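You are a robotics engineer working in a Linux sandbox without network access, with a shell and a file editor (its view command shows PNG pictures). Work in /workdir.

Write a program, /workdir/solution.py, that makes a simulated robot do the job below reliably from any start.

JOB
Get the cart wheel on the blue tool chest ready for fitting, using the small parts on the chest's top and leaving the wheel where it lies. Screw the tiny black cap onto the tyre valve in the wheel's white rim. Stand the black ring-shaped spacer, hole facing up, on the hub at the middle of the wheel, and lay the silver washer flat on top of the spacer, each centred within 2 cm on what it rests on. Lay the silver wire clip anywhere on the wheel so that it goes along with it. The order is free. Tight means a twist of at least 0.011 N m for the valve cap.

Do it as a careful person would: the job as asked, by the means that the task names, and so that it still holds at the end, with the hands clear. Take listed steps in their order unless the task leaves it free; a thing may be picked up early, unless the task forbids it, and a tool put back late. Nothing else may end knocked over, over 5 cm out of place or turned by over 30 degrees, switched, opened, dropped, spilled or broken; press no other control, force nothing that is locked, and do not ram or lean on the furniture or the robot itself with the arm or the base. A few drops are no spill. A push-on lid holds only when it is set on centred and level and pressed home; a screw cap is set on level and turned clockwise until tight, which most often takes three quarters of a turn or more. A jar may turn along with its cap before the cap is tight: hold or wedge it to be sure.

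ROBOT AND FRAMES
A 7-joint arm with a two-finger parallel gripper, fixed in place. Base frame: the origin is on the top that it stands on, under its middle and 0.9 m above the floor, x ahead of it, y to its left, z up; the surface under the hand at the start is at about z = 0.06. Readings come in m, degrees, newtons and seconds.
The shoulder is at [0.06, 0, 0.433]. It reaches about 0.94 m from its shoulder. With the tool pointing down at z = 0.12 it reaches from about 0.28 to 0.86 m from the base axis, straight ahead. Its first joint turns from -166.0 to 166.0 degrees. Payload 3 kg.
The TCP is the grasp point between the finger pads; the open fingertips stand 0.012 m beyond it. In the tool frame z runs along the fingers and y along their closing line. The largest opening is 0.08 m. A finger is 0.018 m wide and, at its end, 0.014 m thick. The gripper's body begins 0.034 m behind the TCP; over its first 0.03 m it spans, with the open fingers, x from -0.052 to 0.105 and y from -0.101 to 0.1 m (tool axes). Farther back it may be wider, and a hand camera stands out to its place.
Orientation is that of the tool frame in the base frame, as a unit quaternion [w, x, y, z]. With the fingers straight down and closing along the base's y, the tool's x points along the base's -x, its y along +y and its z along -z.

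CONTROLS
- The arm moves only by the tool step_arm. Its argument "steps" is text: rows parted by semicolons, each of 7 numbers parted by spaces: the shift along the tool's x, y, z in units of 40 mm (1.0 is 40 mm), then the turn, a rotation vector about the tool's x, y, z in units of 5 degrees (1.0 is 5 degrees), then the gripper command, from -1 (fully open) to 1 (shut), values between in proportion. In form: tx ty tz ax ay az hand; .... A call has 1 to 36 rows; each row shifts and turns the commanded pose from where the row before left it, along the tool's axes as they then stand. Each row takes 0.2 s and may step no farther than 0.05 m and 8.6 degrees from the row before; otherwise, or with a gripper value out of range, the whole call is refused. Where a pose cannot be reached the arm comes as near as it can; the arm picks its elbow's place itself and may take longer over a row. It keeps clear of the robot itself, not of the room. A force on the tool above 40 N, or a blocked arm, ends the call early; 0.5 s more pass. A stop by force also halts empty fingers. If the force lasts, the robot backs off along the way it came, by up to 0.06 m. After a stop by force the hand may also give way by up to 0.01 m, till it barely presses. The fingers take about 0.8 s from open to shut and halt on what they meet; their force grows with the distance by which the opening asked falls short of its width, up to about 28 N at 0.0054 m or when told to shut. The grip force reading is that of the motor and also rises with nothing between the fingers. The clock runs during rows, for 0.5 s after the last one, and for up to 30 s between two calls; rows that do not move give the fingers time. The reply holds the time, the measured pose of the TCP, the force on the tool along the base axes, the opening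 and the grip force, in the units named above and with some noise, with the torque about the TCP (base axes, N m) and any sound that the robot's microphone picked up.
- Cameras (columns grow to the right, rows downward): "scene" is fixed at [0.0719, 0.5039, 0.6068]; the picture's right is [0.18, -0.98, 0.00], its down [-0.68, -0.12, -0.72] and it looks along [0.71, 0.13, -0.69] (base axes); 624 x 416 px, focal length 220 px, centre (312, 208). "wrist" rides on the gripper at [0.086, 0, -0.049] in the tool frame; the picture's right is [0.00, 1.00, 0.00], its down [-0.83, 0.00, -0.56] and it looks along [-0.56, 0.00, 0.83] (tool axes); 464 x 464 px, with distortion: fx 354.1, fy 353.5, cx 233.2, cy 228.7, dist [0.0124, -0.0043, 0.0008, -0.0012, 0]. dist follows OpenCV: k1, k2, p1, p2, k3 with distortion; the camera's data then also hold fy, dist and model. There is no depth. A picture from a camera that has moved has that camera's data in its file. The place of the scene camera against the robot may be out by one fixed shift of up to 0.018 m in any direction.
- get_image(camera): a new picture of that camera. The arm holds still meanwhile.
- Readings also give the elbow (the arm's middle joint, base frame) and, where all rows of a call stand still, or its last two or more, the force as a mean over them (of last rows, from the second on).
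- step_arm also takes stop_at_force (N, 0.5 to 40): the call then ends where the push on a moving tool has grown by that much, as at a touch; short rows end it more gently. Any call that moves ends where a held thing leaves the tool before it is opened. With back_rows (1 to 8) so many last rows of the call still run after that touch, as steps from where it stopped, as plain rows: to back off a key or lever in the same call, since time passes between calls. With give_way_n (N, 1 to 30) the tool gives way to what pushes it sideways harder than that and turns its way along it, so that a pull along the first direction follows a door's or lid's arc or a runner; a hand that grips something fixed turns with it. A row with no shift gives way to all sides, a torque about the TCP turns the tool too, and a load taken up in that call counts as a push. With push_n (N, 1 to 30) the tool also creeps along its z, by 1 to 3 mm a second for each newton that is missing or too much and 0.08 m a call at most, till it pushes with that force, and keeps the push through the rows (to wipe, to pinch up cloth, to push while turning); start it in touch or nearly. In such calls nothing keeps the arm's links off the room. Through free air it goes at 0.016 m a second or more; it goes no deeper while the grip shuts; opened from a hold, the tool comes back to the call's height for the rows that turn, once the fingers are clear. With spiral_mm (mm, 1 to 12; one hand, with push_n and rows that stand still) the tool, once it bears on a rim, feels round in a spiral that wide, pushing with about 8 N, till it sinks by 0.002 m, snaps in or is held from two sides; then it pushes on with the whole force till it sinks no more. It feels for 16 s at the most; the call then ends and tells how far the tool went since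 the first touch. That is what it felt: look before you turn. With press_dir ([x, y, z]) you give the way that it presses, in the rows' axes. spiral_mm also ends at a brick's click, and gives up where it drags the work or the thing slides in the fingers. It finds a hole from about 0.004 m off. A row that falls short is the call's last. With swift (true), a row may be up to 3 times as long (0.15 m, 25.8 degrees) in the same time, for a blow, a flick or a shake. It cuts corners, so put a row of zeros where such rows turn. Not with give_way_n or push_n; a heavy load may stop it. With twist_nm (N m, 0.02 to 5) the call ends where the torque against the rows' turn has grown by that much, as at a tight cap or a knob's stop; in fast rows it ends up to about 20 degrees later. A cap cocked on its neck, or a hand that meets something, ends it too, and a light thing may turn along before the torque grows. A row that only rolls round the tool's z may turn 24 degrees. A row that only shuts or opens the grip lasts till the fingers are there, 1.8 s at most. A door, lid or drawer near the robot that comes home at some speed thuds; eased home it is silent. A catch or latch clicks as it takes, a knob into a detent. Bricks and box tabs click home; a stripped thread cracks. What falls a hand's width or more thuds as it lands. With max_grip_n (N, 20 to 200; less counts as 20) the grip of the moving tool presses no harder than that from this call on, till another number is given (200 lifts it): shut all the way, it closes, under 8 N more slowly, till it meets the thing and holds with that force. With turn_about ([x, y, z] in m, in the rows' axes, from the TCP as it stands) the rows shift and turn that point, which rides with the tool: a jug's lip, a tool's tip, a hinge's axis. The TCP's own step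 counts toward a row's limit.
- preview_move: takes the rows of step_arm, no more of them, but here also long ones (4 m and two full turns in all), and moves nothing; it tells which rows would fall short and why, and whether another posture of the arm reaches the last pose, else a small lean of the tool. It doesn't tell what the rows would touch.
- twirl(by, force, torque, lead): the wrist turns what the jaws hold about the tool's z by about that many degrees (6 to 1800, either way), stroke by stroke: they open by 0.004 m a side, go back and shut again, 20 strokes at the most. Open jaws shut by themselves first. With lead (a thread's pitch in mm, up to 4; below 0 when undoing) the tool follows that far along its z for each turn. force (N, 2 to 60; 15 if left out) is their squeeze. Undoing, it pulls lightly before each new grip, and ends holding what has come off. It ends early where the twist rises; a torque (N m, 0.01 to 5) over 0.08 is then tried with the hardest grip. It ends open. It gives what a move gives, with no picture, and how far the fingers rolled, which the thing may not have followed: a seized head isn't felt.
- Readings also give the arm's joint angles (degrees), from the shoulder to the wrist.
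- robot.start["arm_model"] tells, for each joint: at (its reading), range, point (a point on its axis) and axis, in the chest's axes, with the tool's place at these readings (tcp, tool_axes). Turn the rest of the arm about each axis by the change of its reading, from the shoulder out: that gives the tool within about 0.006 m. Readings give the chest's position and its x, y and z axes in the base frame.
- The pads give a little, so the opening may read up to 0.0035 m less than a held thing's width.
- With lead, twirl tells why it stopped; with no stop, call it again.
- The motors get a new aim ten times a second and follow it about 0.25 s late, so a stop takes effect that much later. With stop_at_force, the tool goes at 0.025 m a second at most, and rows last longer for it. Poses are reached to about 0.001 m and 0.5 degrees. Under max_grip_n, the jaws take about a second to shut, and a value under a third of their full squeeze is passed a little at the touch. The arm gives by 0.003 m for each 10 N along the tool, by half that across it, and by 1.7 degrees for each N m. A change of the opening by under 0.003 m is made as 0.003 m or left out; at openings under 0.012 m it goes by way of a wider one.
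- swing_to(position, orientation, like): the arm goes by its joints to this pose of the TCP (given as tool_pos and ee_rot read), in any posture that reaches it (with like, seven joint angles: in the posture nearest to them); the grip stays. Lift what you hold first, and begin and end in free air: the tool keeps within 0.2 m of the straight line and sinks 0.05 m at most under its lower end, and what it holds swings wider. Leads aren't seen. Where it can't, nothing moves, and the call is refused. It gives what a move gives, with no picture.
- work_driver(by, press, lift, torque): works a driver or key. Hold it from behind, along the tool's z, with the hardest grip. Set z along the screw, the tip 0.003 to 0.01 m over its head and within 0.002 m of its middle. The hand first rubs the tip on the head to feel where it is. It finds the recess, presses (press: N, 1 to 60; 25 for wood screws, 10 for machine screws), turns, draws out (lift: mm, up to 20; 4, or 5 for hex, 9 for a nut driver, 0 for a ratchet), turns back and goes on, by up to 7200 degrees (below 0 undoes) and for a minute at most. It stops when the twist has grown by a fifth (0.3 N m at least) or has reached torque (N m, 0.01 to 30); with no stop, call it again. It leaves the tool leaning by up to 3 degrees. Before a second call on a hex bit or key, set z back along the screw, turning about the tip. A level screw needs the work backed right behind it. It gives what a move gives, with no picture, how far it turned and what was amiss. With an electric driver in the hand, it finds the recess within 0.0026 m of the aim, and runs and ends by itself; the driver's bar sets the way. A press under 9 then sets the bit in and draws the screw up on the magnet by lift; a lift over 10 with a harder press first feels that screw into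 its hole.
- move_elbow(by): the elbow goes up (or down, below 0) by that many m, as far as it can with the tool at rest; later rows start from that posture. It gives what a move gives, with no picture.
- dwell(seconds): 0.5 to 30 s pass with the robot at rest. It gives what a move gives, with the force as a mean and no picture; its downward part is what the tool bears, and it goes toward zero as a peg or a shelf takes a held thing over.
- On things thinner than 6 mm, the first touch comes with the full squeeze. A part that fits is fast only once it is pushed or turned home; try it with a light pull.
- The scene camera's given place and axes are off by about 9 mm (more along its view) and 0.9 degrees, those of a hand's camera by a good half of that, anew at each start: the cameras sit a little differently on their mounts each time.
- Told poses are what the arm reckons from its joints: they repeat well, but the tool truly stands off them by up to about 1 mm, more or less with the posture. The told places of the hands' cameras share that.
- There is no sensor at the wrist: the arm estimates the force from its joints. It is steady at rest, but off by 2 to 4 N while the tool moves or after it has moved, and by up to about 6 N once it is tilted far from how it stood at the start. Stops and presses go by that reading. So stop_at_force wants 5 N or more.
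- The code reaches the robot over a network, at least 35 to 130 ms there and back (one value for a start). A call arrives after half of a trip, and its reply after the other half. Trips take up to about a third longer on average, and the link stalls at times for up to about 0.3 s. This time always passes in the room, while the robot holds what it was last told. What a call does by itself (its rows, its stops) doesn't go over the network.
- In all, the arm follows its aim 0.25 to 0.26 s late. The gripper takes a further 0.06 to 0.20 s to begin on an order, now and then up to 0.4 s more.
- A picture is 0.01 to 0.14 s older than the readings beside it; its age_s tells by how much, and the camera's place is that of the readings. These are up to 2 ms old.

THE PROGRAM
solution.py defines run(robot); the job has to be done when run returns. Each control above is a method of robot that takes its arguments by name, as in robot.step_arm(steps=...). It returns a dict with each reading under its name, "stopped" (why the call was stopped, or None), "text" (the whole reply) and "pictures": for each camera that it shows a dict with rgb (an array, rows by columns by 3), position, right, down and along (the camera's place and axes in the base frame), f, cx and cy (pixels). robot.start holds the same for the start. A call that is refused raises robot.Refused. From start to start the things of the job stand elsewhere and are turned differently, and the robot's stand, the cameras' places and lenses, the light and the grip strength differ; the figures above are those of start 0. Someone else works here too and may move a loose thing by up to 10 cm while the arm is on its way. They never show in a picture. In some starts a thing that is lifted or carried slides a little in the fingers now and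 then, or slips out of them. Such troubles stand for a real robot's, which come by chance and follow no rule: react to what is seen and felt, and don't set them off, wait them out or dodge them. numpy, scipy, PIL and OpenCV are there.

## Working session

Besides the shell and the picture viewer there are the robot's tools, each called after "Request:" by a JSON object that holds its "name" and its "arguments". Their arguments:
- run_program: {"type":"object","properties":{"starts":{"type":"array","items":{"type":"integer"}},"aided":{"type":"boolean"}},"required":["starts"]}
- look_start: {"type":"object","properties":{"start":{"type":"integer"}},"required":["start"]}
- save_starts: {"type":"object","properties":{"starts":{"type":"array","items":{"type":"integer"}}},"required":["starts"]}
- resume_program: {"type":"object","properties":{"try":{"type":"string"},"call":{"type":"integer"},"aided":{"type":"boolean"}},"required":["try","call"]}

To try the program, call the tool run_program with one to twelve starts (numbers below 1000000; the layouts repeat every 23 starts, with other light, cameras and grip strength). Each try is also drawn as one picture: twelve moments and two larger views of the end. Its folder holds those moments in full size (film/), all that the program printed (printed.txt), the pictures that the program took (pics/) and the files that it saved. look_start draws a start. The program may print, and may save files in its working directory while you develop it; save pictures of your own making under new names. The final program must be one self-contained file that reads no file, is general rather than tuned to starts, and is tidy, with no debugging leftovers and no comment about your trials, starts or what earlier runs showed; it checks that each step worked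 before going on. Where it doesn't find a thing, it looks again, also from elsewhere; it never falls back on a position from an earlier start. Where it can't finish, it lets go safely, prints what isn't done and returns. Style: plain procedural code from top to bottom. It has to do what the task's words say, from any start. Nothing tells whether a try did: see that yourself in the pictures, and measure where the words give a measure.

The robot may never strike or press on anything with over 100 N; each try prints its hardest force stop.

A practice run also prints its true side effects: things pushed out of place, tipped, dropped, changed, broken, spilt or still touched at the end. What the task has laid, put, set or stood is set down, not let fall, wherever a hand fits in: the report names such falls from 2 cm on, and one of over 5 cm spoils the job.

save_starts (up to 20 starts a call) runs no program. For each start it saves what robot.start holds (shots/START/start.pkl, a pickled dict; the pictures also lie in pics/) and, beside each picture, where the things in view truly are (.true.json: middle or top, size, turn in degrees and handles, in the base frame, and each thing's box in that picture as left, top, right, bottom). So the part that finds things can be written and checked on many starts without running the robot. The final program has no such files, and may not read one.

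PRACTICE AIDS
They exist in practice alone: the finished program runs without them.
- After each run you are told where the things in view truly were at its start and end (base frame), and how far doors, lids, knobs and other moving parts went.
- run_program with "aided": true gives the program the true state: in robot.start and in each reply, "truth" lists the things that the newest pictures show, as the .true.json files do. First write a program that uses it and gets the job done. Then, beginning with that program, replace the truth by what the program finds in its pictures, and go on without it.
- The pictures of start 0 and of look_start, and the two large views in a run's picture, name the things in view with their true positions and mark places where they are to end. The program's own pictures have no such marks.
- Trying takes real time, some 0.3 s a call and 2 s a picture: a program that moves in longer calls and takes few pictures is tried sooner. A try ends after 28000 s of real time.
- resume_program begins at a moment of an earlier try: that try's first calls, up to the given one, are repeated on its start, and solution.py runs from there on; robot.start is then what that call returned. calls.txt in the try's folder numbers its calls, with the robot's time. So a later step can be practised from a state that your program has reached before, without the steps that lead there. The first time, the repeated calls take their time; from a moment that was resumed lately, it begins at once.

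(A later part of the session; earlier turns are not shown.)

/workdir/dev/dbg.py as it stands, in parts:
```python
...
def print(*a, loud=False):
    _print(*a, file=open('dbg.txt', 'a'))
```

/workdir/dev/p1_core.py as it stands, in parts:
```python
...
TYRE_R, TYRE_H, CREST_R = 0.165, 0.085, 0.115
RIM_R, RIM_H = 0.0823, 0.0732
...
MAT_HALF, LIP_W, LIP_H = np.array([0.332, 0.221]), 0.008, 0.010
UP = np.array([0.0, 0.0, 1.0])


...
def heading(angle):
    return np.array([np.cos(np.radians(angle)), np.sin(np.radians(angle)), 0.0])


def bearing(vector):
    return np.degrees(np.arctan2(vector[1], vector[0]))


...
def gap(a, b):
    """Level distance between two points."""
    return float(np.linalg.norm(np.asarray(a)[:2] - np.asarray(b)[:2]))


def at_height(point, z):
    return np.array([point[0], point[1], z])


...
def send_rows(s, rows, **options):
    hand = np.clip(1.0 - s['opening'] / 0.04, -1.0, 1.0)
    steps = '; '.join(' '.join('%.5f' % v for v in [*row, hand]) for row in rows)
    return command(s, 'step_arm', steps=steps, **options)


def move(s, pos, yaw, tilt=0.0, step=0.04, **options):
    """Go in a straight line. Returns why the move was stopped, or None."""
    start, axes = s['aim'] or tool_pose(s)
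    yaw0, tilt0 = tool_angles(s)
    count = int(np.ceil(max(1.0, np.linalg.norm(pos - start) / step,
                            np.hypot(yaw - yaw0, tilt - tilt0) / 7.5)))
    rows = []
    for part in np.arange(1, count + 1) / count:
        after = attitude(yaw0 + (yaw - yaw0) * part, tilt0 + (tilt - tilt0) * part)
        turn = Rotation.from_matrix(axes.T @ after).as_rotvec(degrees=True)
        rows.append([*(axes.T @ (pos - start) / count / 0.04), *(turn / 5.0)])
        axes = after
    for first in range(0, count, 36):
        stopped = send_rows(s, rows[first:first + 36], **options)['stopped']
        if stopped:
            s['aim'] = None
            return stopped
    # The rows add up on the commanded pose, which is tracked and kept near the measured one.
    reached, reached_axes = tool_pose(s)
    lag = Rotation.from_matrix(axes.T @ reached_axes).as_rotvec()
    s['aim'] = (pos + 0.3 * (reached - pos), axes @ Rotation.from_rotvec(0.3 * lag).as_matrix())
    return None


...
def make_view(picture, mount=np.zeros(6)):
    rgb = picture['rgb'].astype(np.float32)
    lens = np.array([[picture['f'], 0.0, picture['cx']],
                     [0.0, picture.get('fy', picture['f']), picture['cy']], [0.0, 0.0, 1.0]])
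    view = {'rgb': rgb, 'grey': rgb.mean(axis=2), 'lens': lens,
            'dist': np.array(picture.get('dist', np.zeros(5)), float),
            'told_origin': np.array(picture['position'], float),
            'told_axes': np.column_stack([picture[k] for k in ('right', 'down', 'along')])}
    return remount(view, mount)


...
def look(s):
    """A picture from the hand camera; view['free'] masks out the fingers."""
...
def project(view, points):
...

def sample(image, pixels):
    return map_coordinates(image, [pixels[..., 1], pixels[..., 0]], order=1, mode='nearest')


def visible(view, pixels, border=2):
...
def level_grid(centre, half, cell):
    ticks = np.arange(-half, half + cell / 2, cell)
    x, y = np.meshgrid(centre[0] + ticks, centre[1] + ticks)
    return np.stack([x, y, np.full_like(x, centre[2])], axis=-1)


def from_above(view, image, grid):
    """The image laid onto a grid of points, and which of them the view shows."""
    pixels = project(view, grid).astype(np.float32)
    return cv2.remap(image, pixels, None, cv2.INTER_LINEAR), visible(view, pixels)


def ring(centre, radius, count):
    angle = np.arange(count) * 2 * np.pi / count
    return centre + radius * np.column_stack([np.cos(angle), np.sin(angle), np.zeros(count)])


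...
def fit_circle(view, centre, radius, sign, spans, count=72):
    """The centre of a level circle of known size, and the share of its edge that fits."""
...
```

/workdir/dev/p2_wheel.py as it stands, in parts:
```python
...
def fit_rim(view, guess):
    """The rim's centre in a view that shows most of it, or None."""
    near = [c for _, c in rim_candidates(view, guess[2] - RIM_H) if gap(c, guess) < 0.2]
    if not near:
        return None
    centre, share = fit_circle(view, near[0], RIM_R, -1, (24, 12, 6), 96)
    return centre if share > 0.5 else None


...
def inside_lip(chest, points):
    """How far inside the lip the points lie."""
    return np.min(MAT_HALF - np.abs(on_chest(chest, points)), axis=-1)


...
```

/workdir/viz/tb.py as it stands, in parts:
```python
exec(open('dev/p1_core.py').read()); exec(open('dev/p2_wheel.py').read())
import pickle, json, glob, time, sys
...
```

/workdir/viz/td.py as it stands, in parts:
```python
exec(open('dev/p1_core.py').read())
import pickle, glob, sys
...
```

View /workdir/viz/m.png

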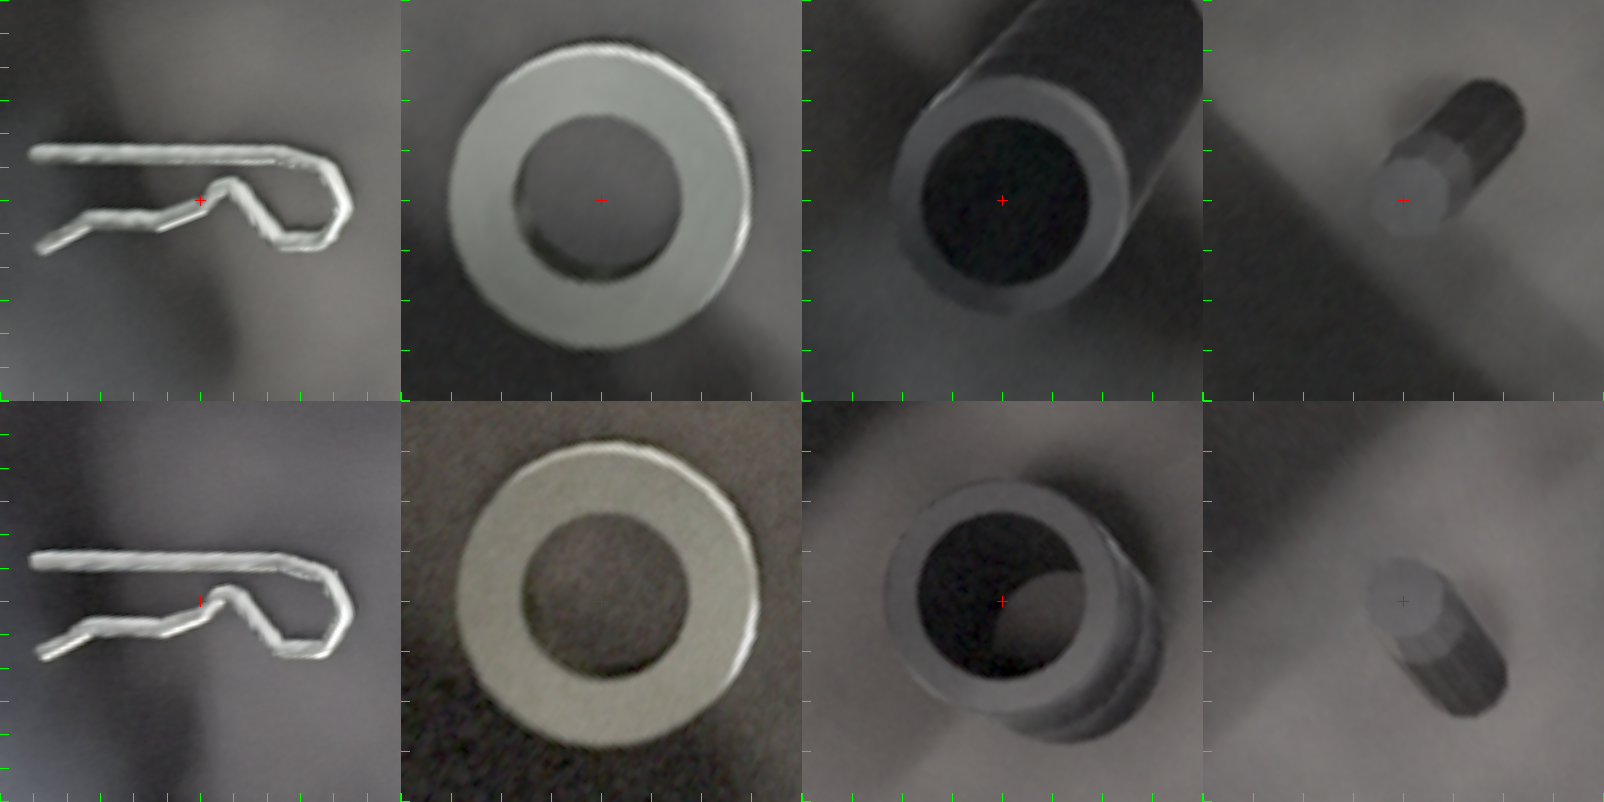

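```bash
cd /workdir
python3 - <<'E'
s=open('dev/p1_core.py').read()
s=s.replace("UP = np.array([0.0, 0.0, 1.0])\n","""RADIUS = {'cap': 0.00475, 'spacer': 0.012, 'washer': 0.015, 'clip': 0.026}
HEIGHT = {'cap': 0.012, 'spacer': 0.022, 'washer': 0.002, 'clip': 0.0026}
HOLE_R = 0.0084                         # of the spacer and of the washer
CLIP_WIRE = 0.001 * np.array([          # from the point where it is gripped
    (-21.3, -5.3), (17.0, -5.1), (23.4, -3.1), (26.2, 2.4), (23.3, 7.9), (16.7, 7.9), (9.4, -0.2),
    (7.5, -0.2), (5.0, 2.8), (-1.8, 5.3), (-12.0, 4.4), (-19.8, 9.2)])
UP = np.array([0.0, 0.0, 1.0])
""")
s=s.replace("""        stopped = send_rows(s, rows[first:first + 36], **options)['stopped']
        if stopped:
""","""        reading = send_rows(s, rows[first:first + 36], **options)
        stopped = reading['stopped'] or next((k for k in reading if k.startswith('out of reach')), None)
        if stopped:
""")
s=s.replace("""    view = {'rgb': rgb, 'grey': rgb.mean(axis=2), 'lens': lens,
""","""    grey = rgb.mean(axis=2)
    view = {'rgb': rgb, 'grey': grey, 'tone': np.log(cv2.GaussianBlur(grey, (0, 0), 0.7) + 10), 'lens': lens,
""")
s=s.replace("""def sample(image, pixels):
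    return map_coordinates(image, [pixels[..., 1], pixels[..., 0]], order=1, mode='nearest')
""","""def sample(image, pixels):
    return map_coordinates(image, [pixels[..., 1], pixels[..., 0]], order=1, mode='nearest')
""")
open('dev/p1_core.py','w').write(s)
s=open('dev/p2_wheel.py').read()
s=s.replace("""    centre, share = fit_circle(view, near[0], RIM_R, -1, (24, 12, 6), 96)
""","""    edge = (ring(np.zeros(3), RIM_R - 0.005, 48), ring(np.zeros(3), RIM_R + 0.005, 48))
    centre = best_shift(view, edge, near[0], 0.04, 0.003)[0]
    centre, share = fit_circle(view, centre, RIM_R, -1, (12, 8), 96)
""")
open('dev/p2_wheel.py','w').write(s)
E
cat >> dev/p1_core.py <<'E'

def best_shift(view, pattern, centre, half, cell, softness=0.25):
    \"\"\"Slide a pattern over a level square; returns the best place and its score (-1 to 1).

    A pattern is a pair of arrays: points that should look lighter than their partners.
    \"\"\"
    places = level_grid(centre, half, cell).reshape(-1, 1, 3)
    light, dark = (project(view, places + points) for points in pattern)
    contrast = np.tanh((sample(view['tone'], light) - sample(view['tone'], dark)) / softness)
    score = np.mean(contrast * (visible(view, light) & visible(view, dark)), axis=1)
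    weight = np.clip(score - score.max() + 0.04 * abs(score.max()) + 1e-9, 0.0, None)
    weight *= np.linalg.norm(places[:, 0] - places[score.argmax(), 0], axis=1) < 3.1 * cell
    return weight @ places[:, 0] / weight.sum(), score.max()

E
sed -i 's/\\"/"/g' dev/p1_core.py
cat > dev/p3_parts.py <<'E'

# ---------------------------------------------------------------- the small parts

def arc(radius, z, angles):
    angles = np.radians(angles)
    return np.column_stack([radius * np.cos(angles), radius * np.sin(angles), z + 0 * angles])


def clip_wire(angle, flip, count=40):
    """Points along the clip's wire and the level normals there."""
    lengths = np.r_[0, np.cumsum(np.linalg.norm(np.diff(CLIP_WIRE, axis=0), axis=1))]
    along = np.linspace(0.001, lengths[-1] - 0.001, count)
    wire = np.column_stack([np.interp(along, lengths, CLIP_WIRE[:, k]) for k in (0, 1)]) * [1, flip]
    wire = wire @ np.array([heading(angle), heading(angle + 90)])
    normal = np.cross(np.gradient(wire, axis=0), UP)
    return wire, normal / np.linalg.norm(normal, axis=1, keepdims=True)


def part_pattern(view, part, blur):
    """Light and dark points on either side of a part's edges, `blur` metres from them."""
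    kind = part['kind']
    radius, height = RADIUS[kind], HEIGHT[kind]
    sight = view['origin'] - part['pos']
    eye = bearing(sight)
    around, near = np.arange(0, 360, 15), eye + np.linspace(-70, 70, 9)
    if kind == 'clip':
        wire, normal = clip_wire(part['angle'], part['flip'])
        wire = wire + height / 2 * UP
        return (np.vstack([wire, wire]),
                np.vstack([wire + side * (height / 2 + 1.3 * blur) * normal for side in (-1, 1)]))
    hole = (arc(HOLE_R + blur, height, around), arc(HOLE_R - blur, height, around))
    if kind == 'washer':
        pairs = [hole, (arc(radius - blur, height, around), arc(radius + blur, height / 2, around))]
        return tuple(np.vstack(points) for points in zip(*pairs))
    levels = np.repeat(np.linspace(0.05, 0.7, 5) * height, 2)
    flanks = eye + np.tile([-90, 90], 5)
    pairs = [(arc(radius + blur, levels, flanks), arc(radius - blur, levels, flanks)),
             (arc(radius + 1.3 * blur, 0.0, near), arc(radius - 1.3 * blur, 0.0, near))]
    if kind == 'spacer':
        pairs += [hole, (arc(radius - blur, height, near), arc(radius + blur, height, near))]
    else:
        far = eye + np.linspace(90, 270, 6)
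        pairs += [(arc(0.004 - blur, height, near), arc(radius + blur, 0.85 * height, near)),
                  (arc(0.004 - blur, height, far), arc(0.004 + blur, height, far))]
    return tuple(np.vstack(points) for points in zip(*pairs))


def match_part(view, kind, place, half):
    """The best fit of a kind of part within `half` metres of a place on a level surface."""
    pixel = np.linalg.norm(view['origin'] - place) / view['lens'][0, 0]
    blur = max(1.6 * pixel, 0.0007)
    part = {'kind': kind, 'pos': place, 'angle': 0.0, 'flip': 1}
    if kind == 'clip':
        poses = [[(a, f) for a in range(0, 360, 12) for f in (-1, 1)], range(-9, 10, 3), range(-2, 3)]
        for options, span, cell in zip(poses, (half, 0.003, 0.001), (0.002, 0.00075, 0.00033)):
            fits = []
            for option in options:
                angle, flip = option if isinstance(option, tuple) else (part['angle'] + option, part['flip'])
                trial = dict(part, angle=angle, flip=flip)
                pos, score = best_shift(view, part_pattern(view, trial, max(blur, cell)), part['pos'], span, cell, 0.6)
                fits.append(dict(trial, pos=pos, score=score))
            part = max(fits, key=lambda fit: fit['score'])
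        return part
    coarse = max(blur, 0.0012)
    part['pos'], _ = best_shift(view, part_pattern(view, part, coarse), place, half, coarse)
    pattern = part_pattern(view, part, blur)
    part['pos'], _ = best_shift(view, pattern, part['pos'], 1.5 * coarse, blur / 3, 0.7)
    part['score'] = best_shift(view, pattern, part['pos'], 0.0, 1.0, 0.4 if kind == 'washer' else 0.25)[1]
    return part


def mat_in_view(s, view, points):
    """Which points on the chest's mat are not hidden by the wheel or the fingers."""
    clear = visible(view, project(view, points)) & (inside_lip(s['chest'], points) > 0.003)
    sight = view['origin'] - points
    for z, radius in ((0.0, 0.135), (0.02, 0.168), (0.045, 0.17), (0.07, 0.166), (TYRE_H, 0.14)):
        crossing = points + sight * z / sight[..., 2:]
        clear &= np.linalg.norm((crossing - s['wheel'])[..., :2], axis=-1) > radius
    return clear


def spots(s, view, sign, most=8):
    """Places on the mat that are lighter (sign 1) or darker (-1) than their surroundings."""
    cell = 0.0015
    grid = level_grid(at_height(s['chest'], s['top']), 0.41, cell)
    tone = from_above(view, view['tone'], grid)[0]
    clear = mat_in_view(s, view, grid) & (inside_lip(s['chest'], grid) > 0.008)
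    ground = cv2.medianBlur((tone * 40).astype(np.uint8), 41) / 40.0
    excess = np.clip(sign * (tone - ground), 0.0, 1.0) * clear
    strength = cv2.GaussianBlur(excess, (0, 0), (0.009 if sign > 0 else 0.003) / cell)
    peaks = (strength == cv2.dilate(strength, np.ones((15, 15), np.uint8))) & (strength > 0.07) & clear
    return grid[peaks][np.argsort(-strength[peaks])[:most]]

E
cat > viz/te.py <<'E'
for f in ('p1_core','p2_wheel','p3_parts'): exec(open(f'dev/{f}.py').read())
import pickle, glob, sys, time
from collections import defaultdict
NAME={'valve cap':'cap','wheel spacer':'spacer','axle washer':'washer','axle clip':'clip'}
def view_of(l):
    class R:
        def get_image(self,camera): return {'pictures':{'wrist':l['pic']}}
    s=dict(l['state'],robot=R(),reading=l['reading']); s.setdefault('mount',np.zeros(6)); return s,look(s)
if __name__=='__main__':
  true=defaultdict(list); false=defaultdict(list); t0=time.time(); n=0
  for d in sorted(glob.glob('runs/01[34]_*')):
    L=pickle.load(open(d+'/log.pkl','rb')); T={}
    for l in L:
        for t in l['truth']:
            if t['name'] in NAME: T[NAME[t['name']]]=t
    for i,l in enumerate(L):
        if l['tag']=='find_wheel':
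            s,v=view_of(l); w=[t for t in l['truth'] if t['name']=='cart wheel']
            if w and fit_rim(v,at_height(w[0]['centre'],.1332)) is None: print('norim',d,i)
        if 'chest' not in l['state']: continue
        s,v=view_of(l); s['chest']=L[-1]['state']['chest']; n+=1
        best={}
        for sign,kinds in ((1,('washer','clip')),(-1,('cap','spacer'))):
            for p in spots(s,v,sign,3 if sign>0 else 8):
                for k in kinds:
                    m=match_part(v,k,p,0.02 if k!='cap' else 0.012)
                    if k in T and gap(m['pos'],T[k]['centre'])<0.007: best[k]=max(best.get(k,(-1,)),(round(m['score'],2),round(1000*gap(m['pos'],T[k]['centre']),1),d[-2:],i))
                    else: false[k].append((round(m['score'],2),d[-2:],i,min((round(gap(m['pos'],t['centre'])*1000),kk) for kk,t in T.items())))
        for k,t in T.items():
            if mat_in_view(s,v,ring(at_height(t['centre'],.06),RADIUS[k]+.008,8)).all() and mat_in_view(s,v,at_height(t['centre'],.06+HEIGHT[k])[None]).all(): true[k].append(best.get(k,(0,0,d[-2:],i)))
  print('s/view',(time.time()-t0)/n)
  for k in true:
    print(k,len(true[k]),'median',np.median([t[0] for t in true[k]]),'err',np.percentile([t[1] for t in true[k]],[50,90,100]),'\n  low',[tuple(map(str,t)) for t in sorted(true[k])[:6]],'\n  false',[tuple(map(str,t)) for t in sorted(false[k])[::-1][:6]])
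E
python3 viz/te.py | tr -d "'\""
```

```text
norim runs/013_start1 0
norim runs/014_start27 0
norim runs/014_start27 2
norim runs/014_start27 6
norim runs/014_start27 7
norim runs/014_start28 4
norim runs/014_start28 5
norim runs/014_start28 6
norim runs/014_start28 7
norim runs/014_start33 0
norim runs/014_start33 1
norim runs/014_start33 2
norim runs/014_start33 3
norim runs/014_start33 4
norim runs/014_start33 5
norim runs/014_start33 6
norim runs/014_start33 7
s/view 2.5760301197728803
clip 39 median 0.0 err [0.   4.62 5.7 ] 
  low [(0, 0, 25, 13), (0, 0, 25, 14), (0, 0, 26, 13), (0, 0, 26, 14), (0, 0, 26, 17), (0, 0, 30, 13)] 
  false [(0.46, 31, 18, (13, clip)), (0.38, 26, 7, (13, clip)), (0.37, 26, 17, (13, clip)), (0.37, 26, 13, (13, clip)), (0.36, 26, 18, (16, clip)), (0.35, 45, 15, (31, clip))]
spacer 56 median 0.82 err [1.2  2.25 3.4 ] 
  low [(0.55, 0.6, 45, 17), (0.55, 1.8, 23, 9), (0.57, 0.4, 45, 15), (0.6, 1.2, 30, 9), (0.63, 1.4, 25, 16), (0.65, 1.1, 25, 15)] 
  false [(0.62, 37, 11, (55, cap)), (0.58, 45, 7, (21, washer)), (0.58, 45, 7, (21, washer)), (0.57, 34, 7, (20, washer)), (0.57, 26, 7, (16, washer)), (0.54, 43, 8, (15, washer))]
cap 51 median 0.76 err [1.3 2.6 3.1] 
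  low [(0.45, 2.4, 37, 15), (0.49, 0.3, t1, 16), (0.6, 1.3, 35, 12), (0.63, 0.6, 26, 15), (0.63, 0.8, 43, 15), (0.63, 2.3, 25, 9)] 
  false [(0.9, 25, 7, (3, washer)), (0.88, 35, 8, (2, washer)), (0.87, t1, 9, (2, washer)), (0.85, t1, 10, (7, spacer)), (0.85, t1, 10, (7, spacer)), (0.83, 25, 8, (21, spacer))]
washer 61 median 0.9700000286102295 err [0.8 1.8 2.9] 
  low [(0, 0, 31, 17), (0, 0, 37, 13), (0, 0, 43, 13), (0, 0, 43, 17), (0, 0, 43, 18), (0, 0, t1, 18)] 
  false [(0.72, 35, 10, (15, spacer)), (0.66, 43, 7, (22, spacer)), (0.66, 30, 9, (6, spacer)), (0.56, 31, 17, (20, spacer)), (0.46, 43, 17, (9, spacer)), (0.38, 26, 11, (306, cap))]
```

```bash
cd /workdir && ls -la . dev viz && cat dev/p1_core.py
```

```text
.:
total 60
drwxr-xr-x  8 agent agent  4096 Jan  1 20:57 .
drwxr-xr-x 22 root  root   4096 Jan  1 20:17 ..
drwxr-xr-x  2 agent agent  4096 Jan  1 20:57 dev
drwxr-xr-x  2 agent agent  4096 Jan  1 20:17 pics
drwxr-xr-x 26 agent agent  4096 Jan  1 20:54 runs
drwxr-xr-x 25 agent agent  4096 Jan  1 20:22 shots
-rw-r--r--  1 agent agent 21968 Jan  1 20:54 solution.py
drwxr-xr-x  3 agent agent  4096 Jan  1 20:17 start0
drwxr-xr-x  2 agent agent  4096 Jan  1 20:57 viz

dev:
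total 92
drwxr-xr-x 2 agent agent  4096 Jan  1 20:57 .
drwxr-xr-x 8 agent agent  4096 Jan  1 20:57 ..
-rw-r--r-- 1 agent agent  4228 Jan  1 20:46 base.py
-rw-r--r-- 1 agent agent  1643 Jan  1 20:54 c1.py
-rw-r--r-- 1 agent agent  2346 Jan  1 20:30 cam.py
-rw-r--r-- 1 agent agent   840 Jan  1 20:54 dbg.py
-rw-r--r-- 1 agent agent   979 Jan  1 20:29 e1.py
-rw-r--r-- 1 agent agent   924 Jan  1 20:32 e2.py
-rw-r--r-- 1 agent agent   731 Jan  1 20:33 e3.py
-rw-r--r-- 1 agent agent   485 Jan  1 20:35 e4.py
-rw-r--r-- 1 agent agent   808 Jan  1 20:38 e5.py
-rw-r--r-- 1 agent agent   421 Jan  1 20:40 e6.py
-rw-r--r-- 1 agent agent  2253 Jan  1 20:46 e7.py
-rw-r--r-- 1 agent agent   390 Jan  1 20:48 e8.py
-rw-r--r-- 1 agent agent 12042 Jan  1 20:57 p1_core.py
-rw-r--r-- 1 agent agent  9035 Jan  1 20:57 p2_wheel.py
-rw-r--r-- 1 agent agent  4989 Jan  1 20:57 p3_parts.py

viz:
total 9480
drwxr-xr-x 2 agent agent    4096 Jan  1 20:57 .
drwxr-xr-x 8 agent agent    4096 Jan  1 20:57 ..
-rw-r--r-- 1 agent agent    2643 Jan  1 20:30 ba1.py
-rw-r--r-- 1 agent agent     176 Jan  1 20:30 fix13.npy
-rw-r--r-- 1 agent agent 1016311 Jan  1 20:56 m.png
-rw-r--r-- 1 agent agent     912 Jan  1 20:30 mont.py
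-rw-r--r-- 1 agent agent 4437521 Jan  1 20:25 scenes0.png
-rw-r--r-- 1 agent agent 4194464 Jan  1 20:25 scenes1.png
-rw-r--r-- 1 agent agent     854 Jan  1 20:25 sheet.py
-rw-r--r-- 1 agent agent     575 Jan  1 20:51 ta.py
-rw-r--r-- 1 agent agent     979 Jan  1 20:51 tb.py
-rw-r--r-- 1 agent agent     694 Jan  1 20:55 tc.py
-rw-r--r-- 1 agent agent    1199 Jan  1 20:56 td.py
-rw-r--r-- 1 agent agent    2192 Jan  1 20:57 te.py
-rw-r--r-- 1 agent agent     802 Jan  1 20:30 z1.py
"""Get the cart wheel ready for fitting: valve cap, wire clip, spacer and washer.

Lengths are in metres and angles in degrees, in the base frame. The tool's attitude is a
pair (yaw, tilt): yaw is the heading that the hand camera looks toward, and tilt leans the
fingers toward that heading. The dict `s` holds all that is known during a run.
"""
import cv2
import numpy as np
from scipy.ndimage import gaussian_filter1d, map_coordinates
from scipy.optimize import least_squares
from scipy.spatial.transform import Rotation

# The robot.
SHOULDER = np.array([0.06, 0.0, 0.433])
ARM_LENGTH = 0.7194                     # shoulder to wrist centre, stretched
WRIST_BACK, WRIST_ASIDE = 0.207, 0.088  # wrist centre, from the TCP
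TIP = 0.0125                            # fingertips beyond the TCP
CAMERA_AT = np.array([0.086, 0.0, -0.049])
CAMERA_ALONG = np.array([-0.562, 0.0, 0.827])
CAMERA_LEAN = 34.0
NOMINAL_TOP = 0.06

# The things; heights are above the chest's top.
TYRE_R, TYRE_H, CREST_R = 0.165, 0.085, 0.115
RIM_R, RIM_H = 0.0823, 0.0732
HUB_R, HUB_H, BORE_R = 0.0163, 0.082, 0.0087
VALVE_OFFSET, VALVE_H, VALVE_R, BRASS_H = 0.052, 0.0725, 0.0037, 0.008
DISH_H = 0.045
MAT_HALF, LIP_W, LIP_H = np.array([0.332, 0.221]), 0.008, 0.010
RADIUS = {'cap': 0.00475, 'spacer': 0.012, 'washer': 0.015, 'clip': 0.026}
HEIGHT = {'cap': 0.012, 'spacer': 0.022, 'washer': 0.002, 'clip': 0.0026}
HOLE_R = 0.0084                         # of the spacer and of the washer
CLIP_WIRE = 0.001 * np.array([          # from the point where it is gripped
    (-21.3, -5.3), (17.0, -5.1), (23.4, -3.1), (26.2, 2.4), (23.3, 7.9), (16.7, 7.9), (9.4, -0.2),
    (7.5, -0.2), (5.0, 2.8), (-1.8, 5.3), (-12.0, 4.4), (-19.8, 9.2)])
UP = np.array([0.0, 0.0, 1.0])


class Failed(Exception):
    """A step could not be carried out."""


# ---------------------------------------------------------------- moving

def heading(angle):
    return np.array([np.cos(np.radians(angle)), np.sin(np.radians(angle)), 0.0])


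def bearing(vector):
    return np.degrees(np.arctan2(vector[1], vector[0]))


def azimuth(point):
    return bearing(np.asarray(point)[:2] - SHOULDER[:2])


def gap(a, b):
    """Level distance between two points."""
    return float(np.linalg.norm(np.asarray(a)[:2] - np.asarray(b)[:2]))


def at_height(point, z):
    return np.array([point[0], point[1], z])


def attitude(yaw, tilt=0.0):
    return Rotation.from_euler('ZY', [yaw, 180.0 - tilt], degrees=True).as_matrix()


def tool_pose(s):
    w, x, y, z = s['reading']['ee_rot']
    return np.array(s['reading']['tool_pos']), Rotation.from_quat([x, y, z, w]).as_matrix()


def tool_angles(s):
    """The present yaw and tilt, the yaw unwrapped the way that the last joint is wound."""
    pos, axes = tool_pose(s)
    wound = azimuth(pos) - s['reading']['joint angles'][6]
    yaw = wound + (bearing(axes[:, 1]) - 90.0 - wound + 180.0) % 360.0 - 180.0
    return yaw, np.degrees(np.arctan2(axes[:, 2] @ heading(yaw), -axes[2, 2]))


def command(s, name, **arguments):
    s['reading'] = getattr(s['robot'], name)(**arguments)
    return s['reading']


def send_rows(s, rows, **options):
    hand = np.clip(1.0 - s['opening'] / 0.04, -1.0, 1.0)
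    steps = '; '.join(' '.join('%.5f' % v for v in [*row, hand]) for row in rows)
    return command(s, 'step_arm', steps=steps, **options)


def move(s, pos, yaw, tilt=0.0, step=0.04, **options):
    """Go in a straight line. Returns why the move was stopped, or None."""
    start, axes = s['aim'] or tool_pose(s)
    yaw0, tilt0 = tool_angles(s)
    count = int(np.ceil(max(1.0, np.linalg.norm(pos - start) / step,
                            np.hypot(yaw - yaw0, tilt - tilt0) / 7.5)))
    rows = []
    for part in np.arange(1, count + 1) / count:
        after = attitude(yaw0 + (yaw - yaw0) * part, tilt0 + (tilt - tilt0) * part)
        turn = Rotation.from_matrix(axes.T @ after).as_rotvec(degrees=True)
        rows.append([*(axes.T @ (pos - start) / count / 0.04), *(turn / 5.0)])
        axes = after
    for first in range(0, count, 36):
        reading = send_rows(s, rows[first:first + 36], **options)
        stopped = reading['stopped'] or next((k for k in reading if k.startswith('out of reach')), None)
        if stopped:
            s['aim'] = None
            return stopped
    # The rows add up on the commanded pose, which is tracked and kept near the measured one.
    reached, reached_axes = tool_pose(s)
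    lag = Rotation.from_matrix(axes.T @ reached_axes).as_rotvec()
    s['aim'] = (pos + 0.3 * (reached - pos), axes @ Rotation.from_rotvec(0.3 * lag).as_matrix())
    return None


def set_opening(s, opening, **options):
    """Open or shut the fingers on the spot and return their measured opening."""
    s['opening'] = opening
    return send_rows(s, [[0.0] * 6], **options)['gripper_width']


def reach_left(pos, axes):
    """How much farther the arm could stretch with the tool in this pose."""
    back = pos - WRIST_BACK * axes[..., 2] - SHOULDER
    along = np.sum(back * axes[..., 2], axis=-1)
    across = np.sqrt(np.sum(back * back, axis=-1) - along ** 2)
    return ARM_LENGTH - np.hypot(along, across - WRIST_ASIDE)


def camera_on(point, yaw, tilt, distance):
    """The TCP's place that puts a point in the middle of the hand camera's picture."""
    return point - attitude(yaw, tilt) @ (CAMERA_AT + distance * CAMERA_ALONG)


# ---------------------------------------------------------------- cameras

def make_view(picture, mount=np.zeros(6)):
    rgb = picture['rgb'].astype(np.float32)
    lens = np.array([[picture['f'], 0.0, picture['cx']],
                     [0.0, picture.get('fy', picture['f']), picture['cy']], [0.0, 0.0, 1.0]])
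    grey = rgb.mean(axis=2)
    view = {'rgb': rgb, 'grey': grey, 'tone': np.log(cv2.GaussianBlur(grey, (0, 0), 0.7) + 10), 'lens': lens,
            'dist': np.array(picture.get('dist', np.zeros(5)), float),
            'told_origin': np.array(picture['position'], float),
            'told_axes': np.column_stack([picture[k] for k in ('right', 'down', 'along')])}
    return remount(view, mount)


def remount(view, mount):
    """The view with the camera's mounting error (a shift and a turn) applied."""
    return dict(view, origin=view['told_origin'] + view['told_axes'] @ mount[:3],
                axes=view['told_axes'] @ Rotation.from_rotvec(mount[3:]).as_matrix())


def look(s):
    """A picture from the hand camera; view['free'] masks out the fingers."""
    view = make_view(s['robot'].get_image(camera='wrist')['pictures']['wrist'], s['mount'])
    view['free'] = np.ones(view['grey'].shape, np.uint8)
    pos, axes = tool_pose(s)
    half = s['reading']['gripper_width'] / 2
    for side in (-1, 1):
        for near, far in (((0.014, -0.001, 0.017), (-0.011, -0.001, 0.017)),
                          ((-0.010, 0.004, 0.018), (-0.034, 0.012, 0.042))):
            corners = [(x, side * (half + y), z) for z, *ys in (near, far) for y in ys
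                       for x in (-0.012, 0.012)]
            outline = project(view, pos + np.array(corners) @ axes.T).round().astype(np.int32)
            cv2.fillConvexPoly(view['free'], cv2.convexHull(outline), 0)
    return view


def project(view, points):
    local = (np.asarray(points) - view['origin']) @ view['axes']
    depth = np.maximum(local[..., 2], 1e-4)
    x, y = np.clip(local[..., 0] / depth, -2, 2), np.clip(local[..., 1] / depth, -2, 2)
    k1, k2, p1, p2, k3 = view['dist']
    r2 = x * x + y * y
    gain = 1 + r2 * (k1 + r2 * (k2 + r2 * k3))
    bent = np.stack([x * gain + 2 * p1 * x * y + p2 * (r2 + 2 * x * x),
                     y * gain + 2 * p2 * x * y + p1 * (r2 + 2 * y * y)], axis=-1)
    pixels = bent * np.diag(view['lens'])[:2] + view['lens'][:2, 2]
    return np.where((local[..., 2:] > 0.01) & (r2[..., None] < 3.5), pixels, -1000.0)


def on_level(view, pixels, z):
    """Where the rays through these pixels meet the level plane at height z."""
    flat = cv2.undistortPoints(np.asarray(pixels, float).reshape(-1, 1, 2), view['lens'], view['dist'])
    rays = np.column_stack([flat.reshape(-1, 2), np.ones(len(flat))]) @ view['axes'].T
    return view['origin'] + rays * ((z - view['origin'][2]) / rays[:, 2])[:, None]


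def sample(image, pixels):
    return map_coordinates(image, [pixels[..., 1], pixels[..., 0]], order=1, mode='nearest')


def visible(view, pixels, border=2):
    size = np.array(view['grey'].shape[::-1])
    inside = np.all((pixels >= border) & (pixels <= size - 1 - border), axis=-1)
    if 'free' in view:
        index = np.clip(pixels.round().astype(int), 0, size - 1)
        inside &= view['free'][index[..., 1], index[..., 0]] > 0
    return inside


def level_grid(centre, half, cell):
    ticks = np.arange(-half, half + cell / 2, cell)
    x, y = np.meshgrid(centre[0] + ticks, centre[1] + ticks)
    return np.stack([x, y, np.full_like(x, centre[2])], axis=-1)


def from_above(view, image, grid):
    """The image laid onto a grid of points, and which of them the view shows."""
    pixels = project(view, grid).astype(np.float32)
    return cv2.remap(image, pixels, None, cv2.INTER_LINEAR), visible(view, pixels)


def ring(centre, radius, count):
    angle = np.arange(count) * 2 * np.pi / count
    return centre + radius * np.column_stack([np.cos(angle), np.sin(angle), np.zeros(count)])


def circle_edge(view, centre, radius, sign, span, count=72):
    """Pixels of the edge found within `span` pixels of a level circle's image.

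    sign is 1 where the picture gets brighter outward and -1 where it gets darker.
    """
    guess = project(view, ring(centre, radius, count))
    normal = (np.roll(guess, -1, axis=0) - np.roll(guess, 1, axis=0))[:, ::-1] * [1, -1]
    normal /= np.linalg.norm(normal, axis=1, keepdims=True) + 1e-9
    normal *= np.sign(np.sum((guess - guess.mean(axis=0)) * normal))
    offsets = np.arange(-span - 2, span + 2.1, 0.25)
    profile = sample(view['grey'], guess[:, None] + offsets[:, None] * normal[:, None])
    slope = 4 * sign * gaussian_filter1d(profile, 3, axis=1, order=1, mode='nearest')[:, 8:-8]
    best = np.clip(slope.argmax(axis=1), 1, slope.shape[1] - 2)
    before, peak, after = (slope[np.arange(count), best + k] for k in (-1, 0, 1))
    fine = 0.125 * (after - before) / np.maximum(2 * peak - before - after, 1e-6)
    found = guess + (offsets[8:-8][best] + np.clip(fine, -0.25, 0.25))[:, None] * normal
    good = (peak >= np.maximum(before, after)) & (peak > max(1.5, 0.25 * np.median(peak)))
    return found[good & visible(view, found) & visible(view, guess)]


def fit_circle(view, centre, radius, sign, spans, count=72):
    """The centre of a level circle of known size, and the share of its edge that fits."""
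    share = 0.0
    for span in spans:
        edge = circle_edge(view, centre, radius, sign, span, count)
        if len(edge) < count / 4:
            return centre, 0.0
        points = on_level(view, edge, centre[2])[:, :2]
        fit = least_squares(lambda c: np.linalg.norm(points - c, axis=1) - radius, centre[:2],
                            loss='cauchy', f_scale=0.0002 * span, x_scale=0.001)
        centre = at_height(fit.x, centre[2])
        share = np.sum(np.abs(fit.fun) < 0.0004 * span) / count
    return centre, share


def best_shift(view, pattern, centre, half, cell, softness=0.25):
    """Slide a pattern over a level square; returns the best place and its score (-1 to 1).

    A pattern is a pair of arrays: points that should look lighter than their partners.
    """
    places = level_grid(centre, half, cell).reshape(-1, 1, 3)
    light, dark = (project(view, places + points) for points in pattern)
    contrast = np.tanh((sample(view['tone'], light) - sample(view['tone'], dark)) / softness)
    score = np.mean(contrast * (visible(view, light) & visible(view, dark)), axis=1)
    weight = np.clip(score - score.max() + 0.04 * abs(score.max()) + 1e-9, 0.0, None)
    weight *= np.linalg.norm(places[:, 0] - places[score.argmax(), 0], axis=1) < 3.1 * cell
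    return weight @ places[:, 0] / weight.sum(), score.max()
```

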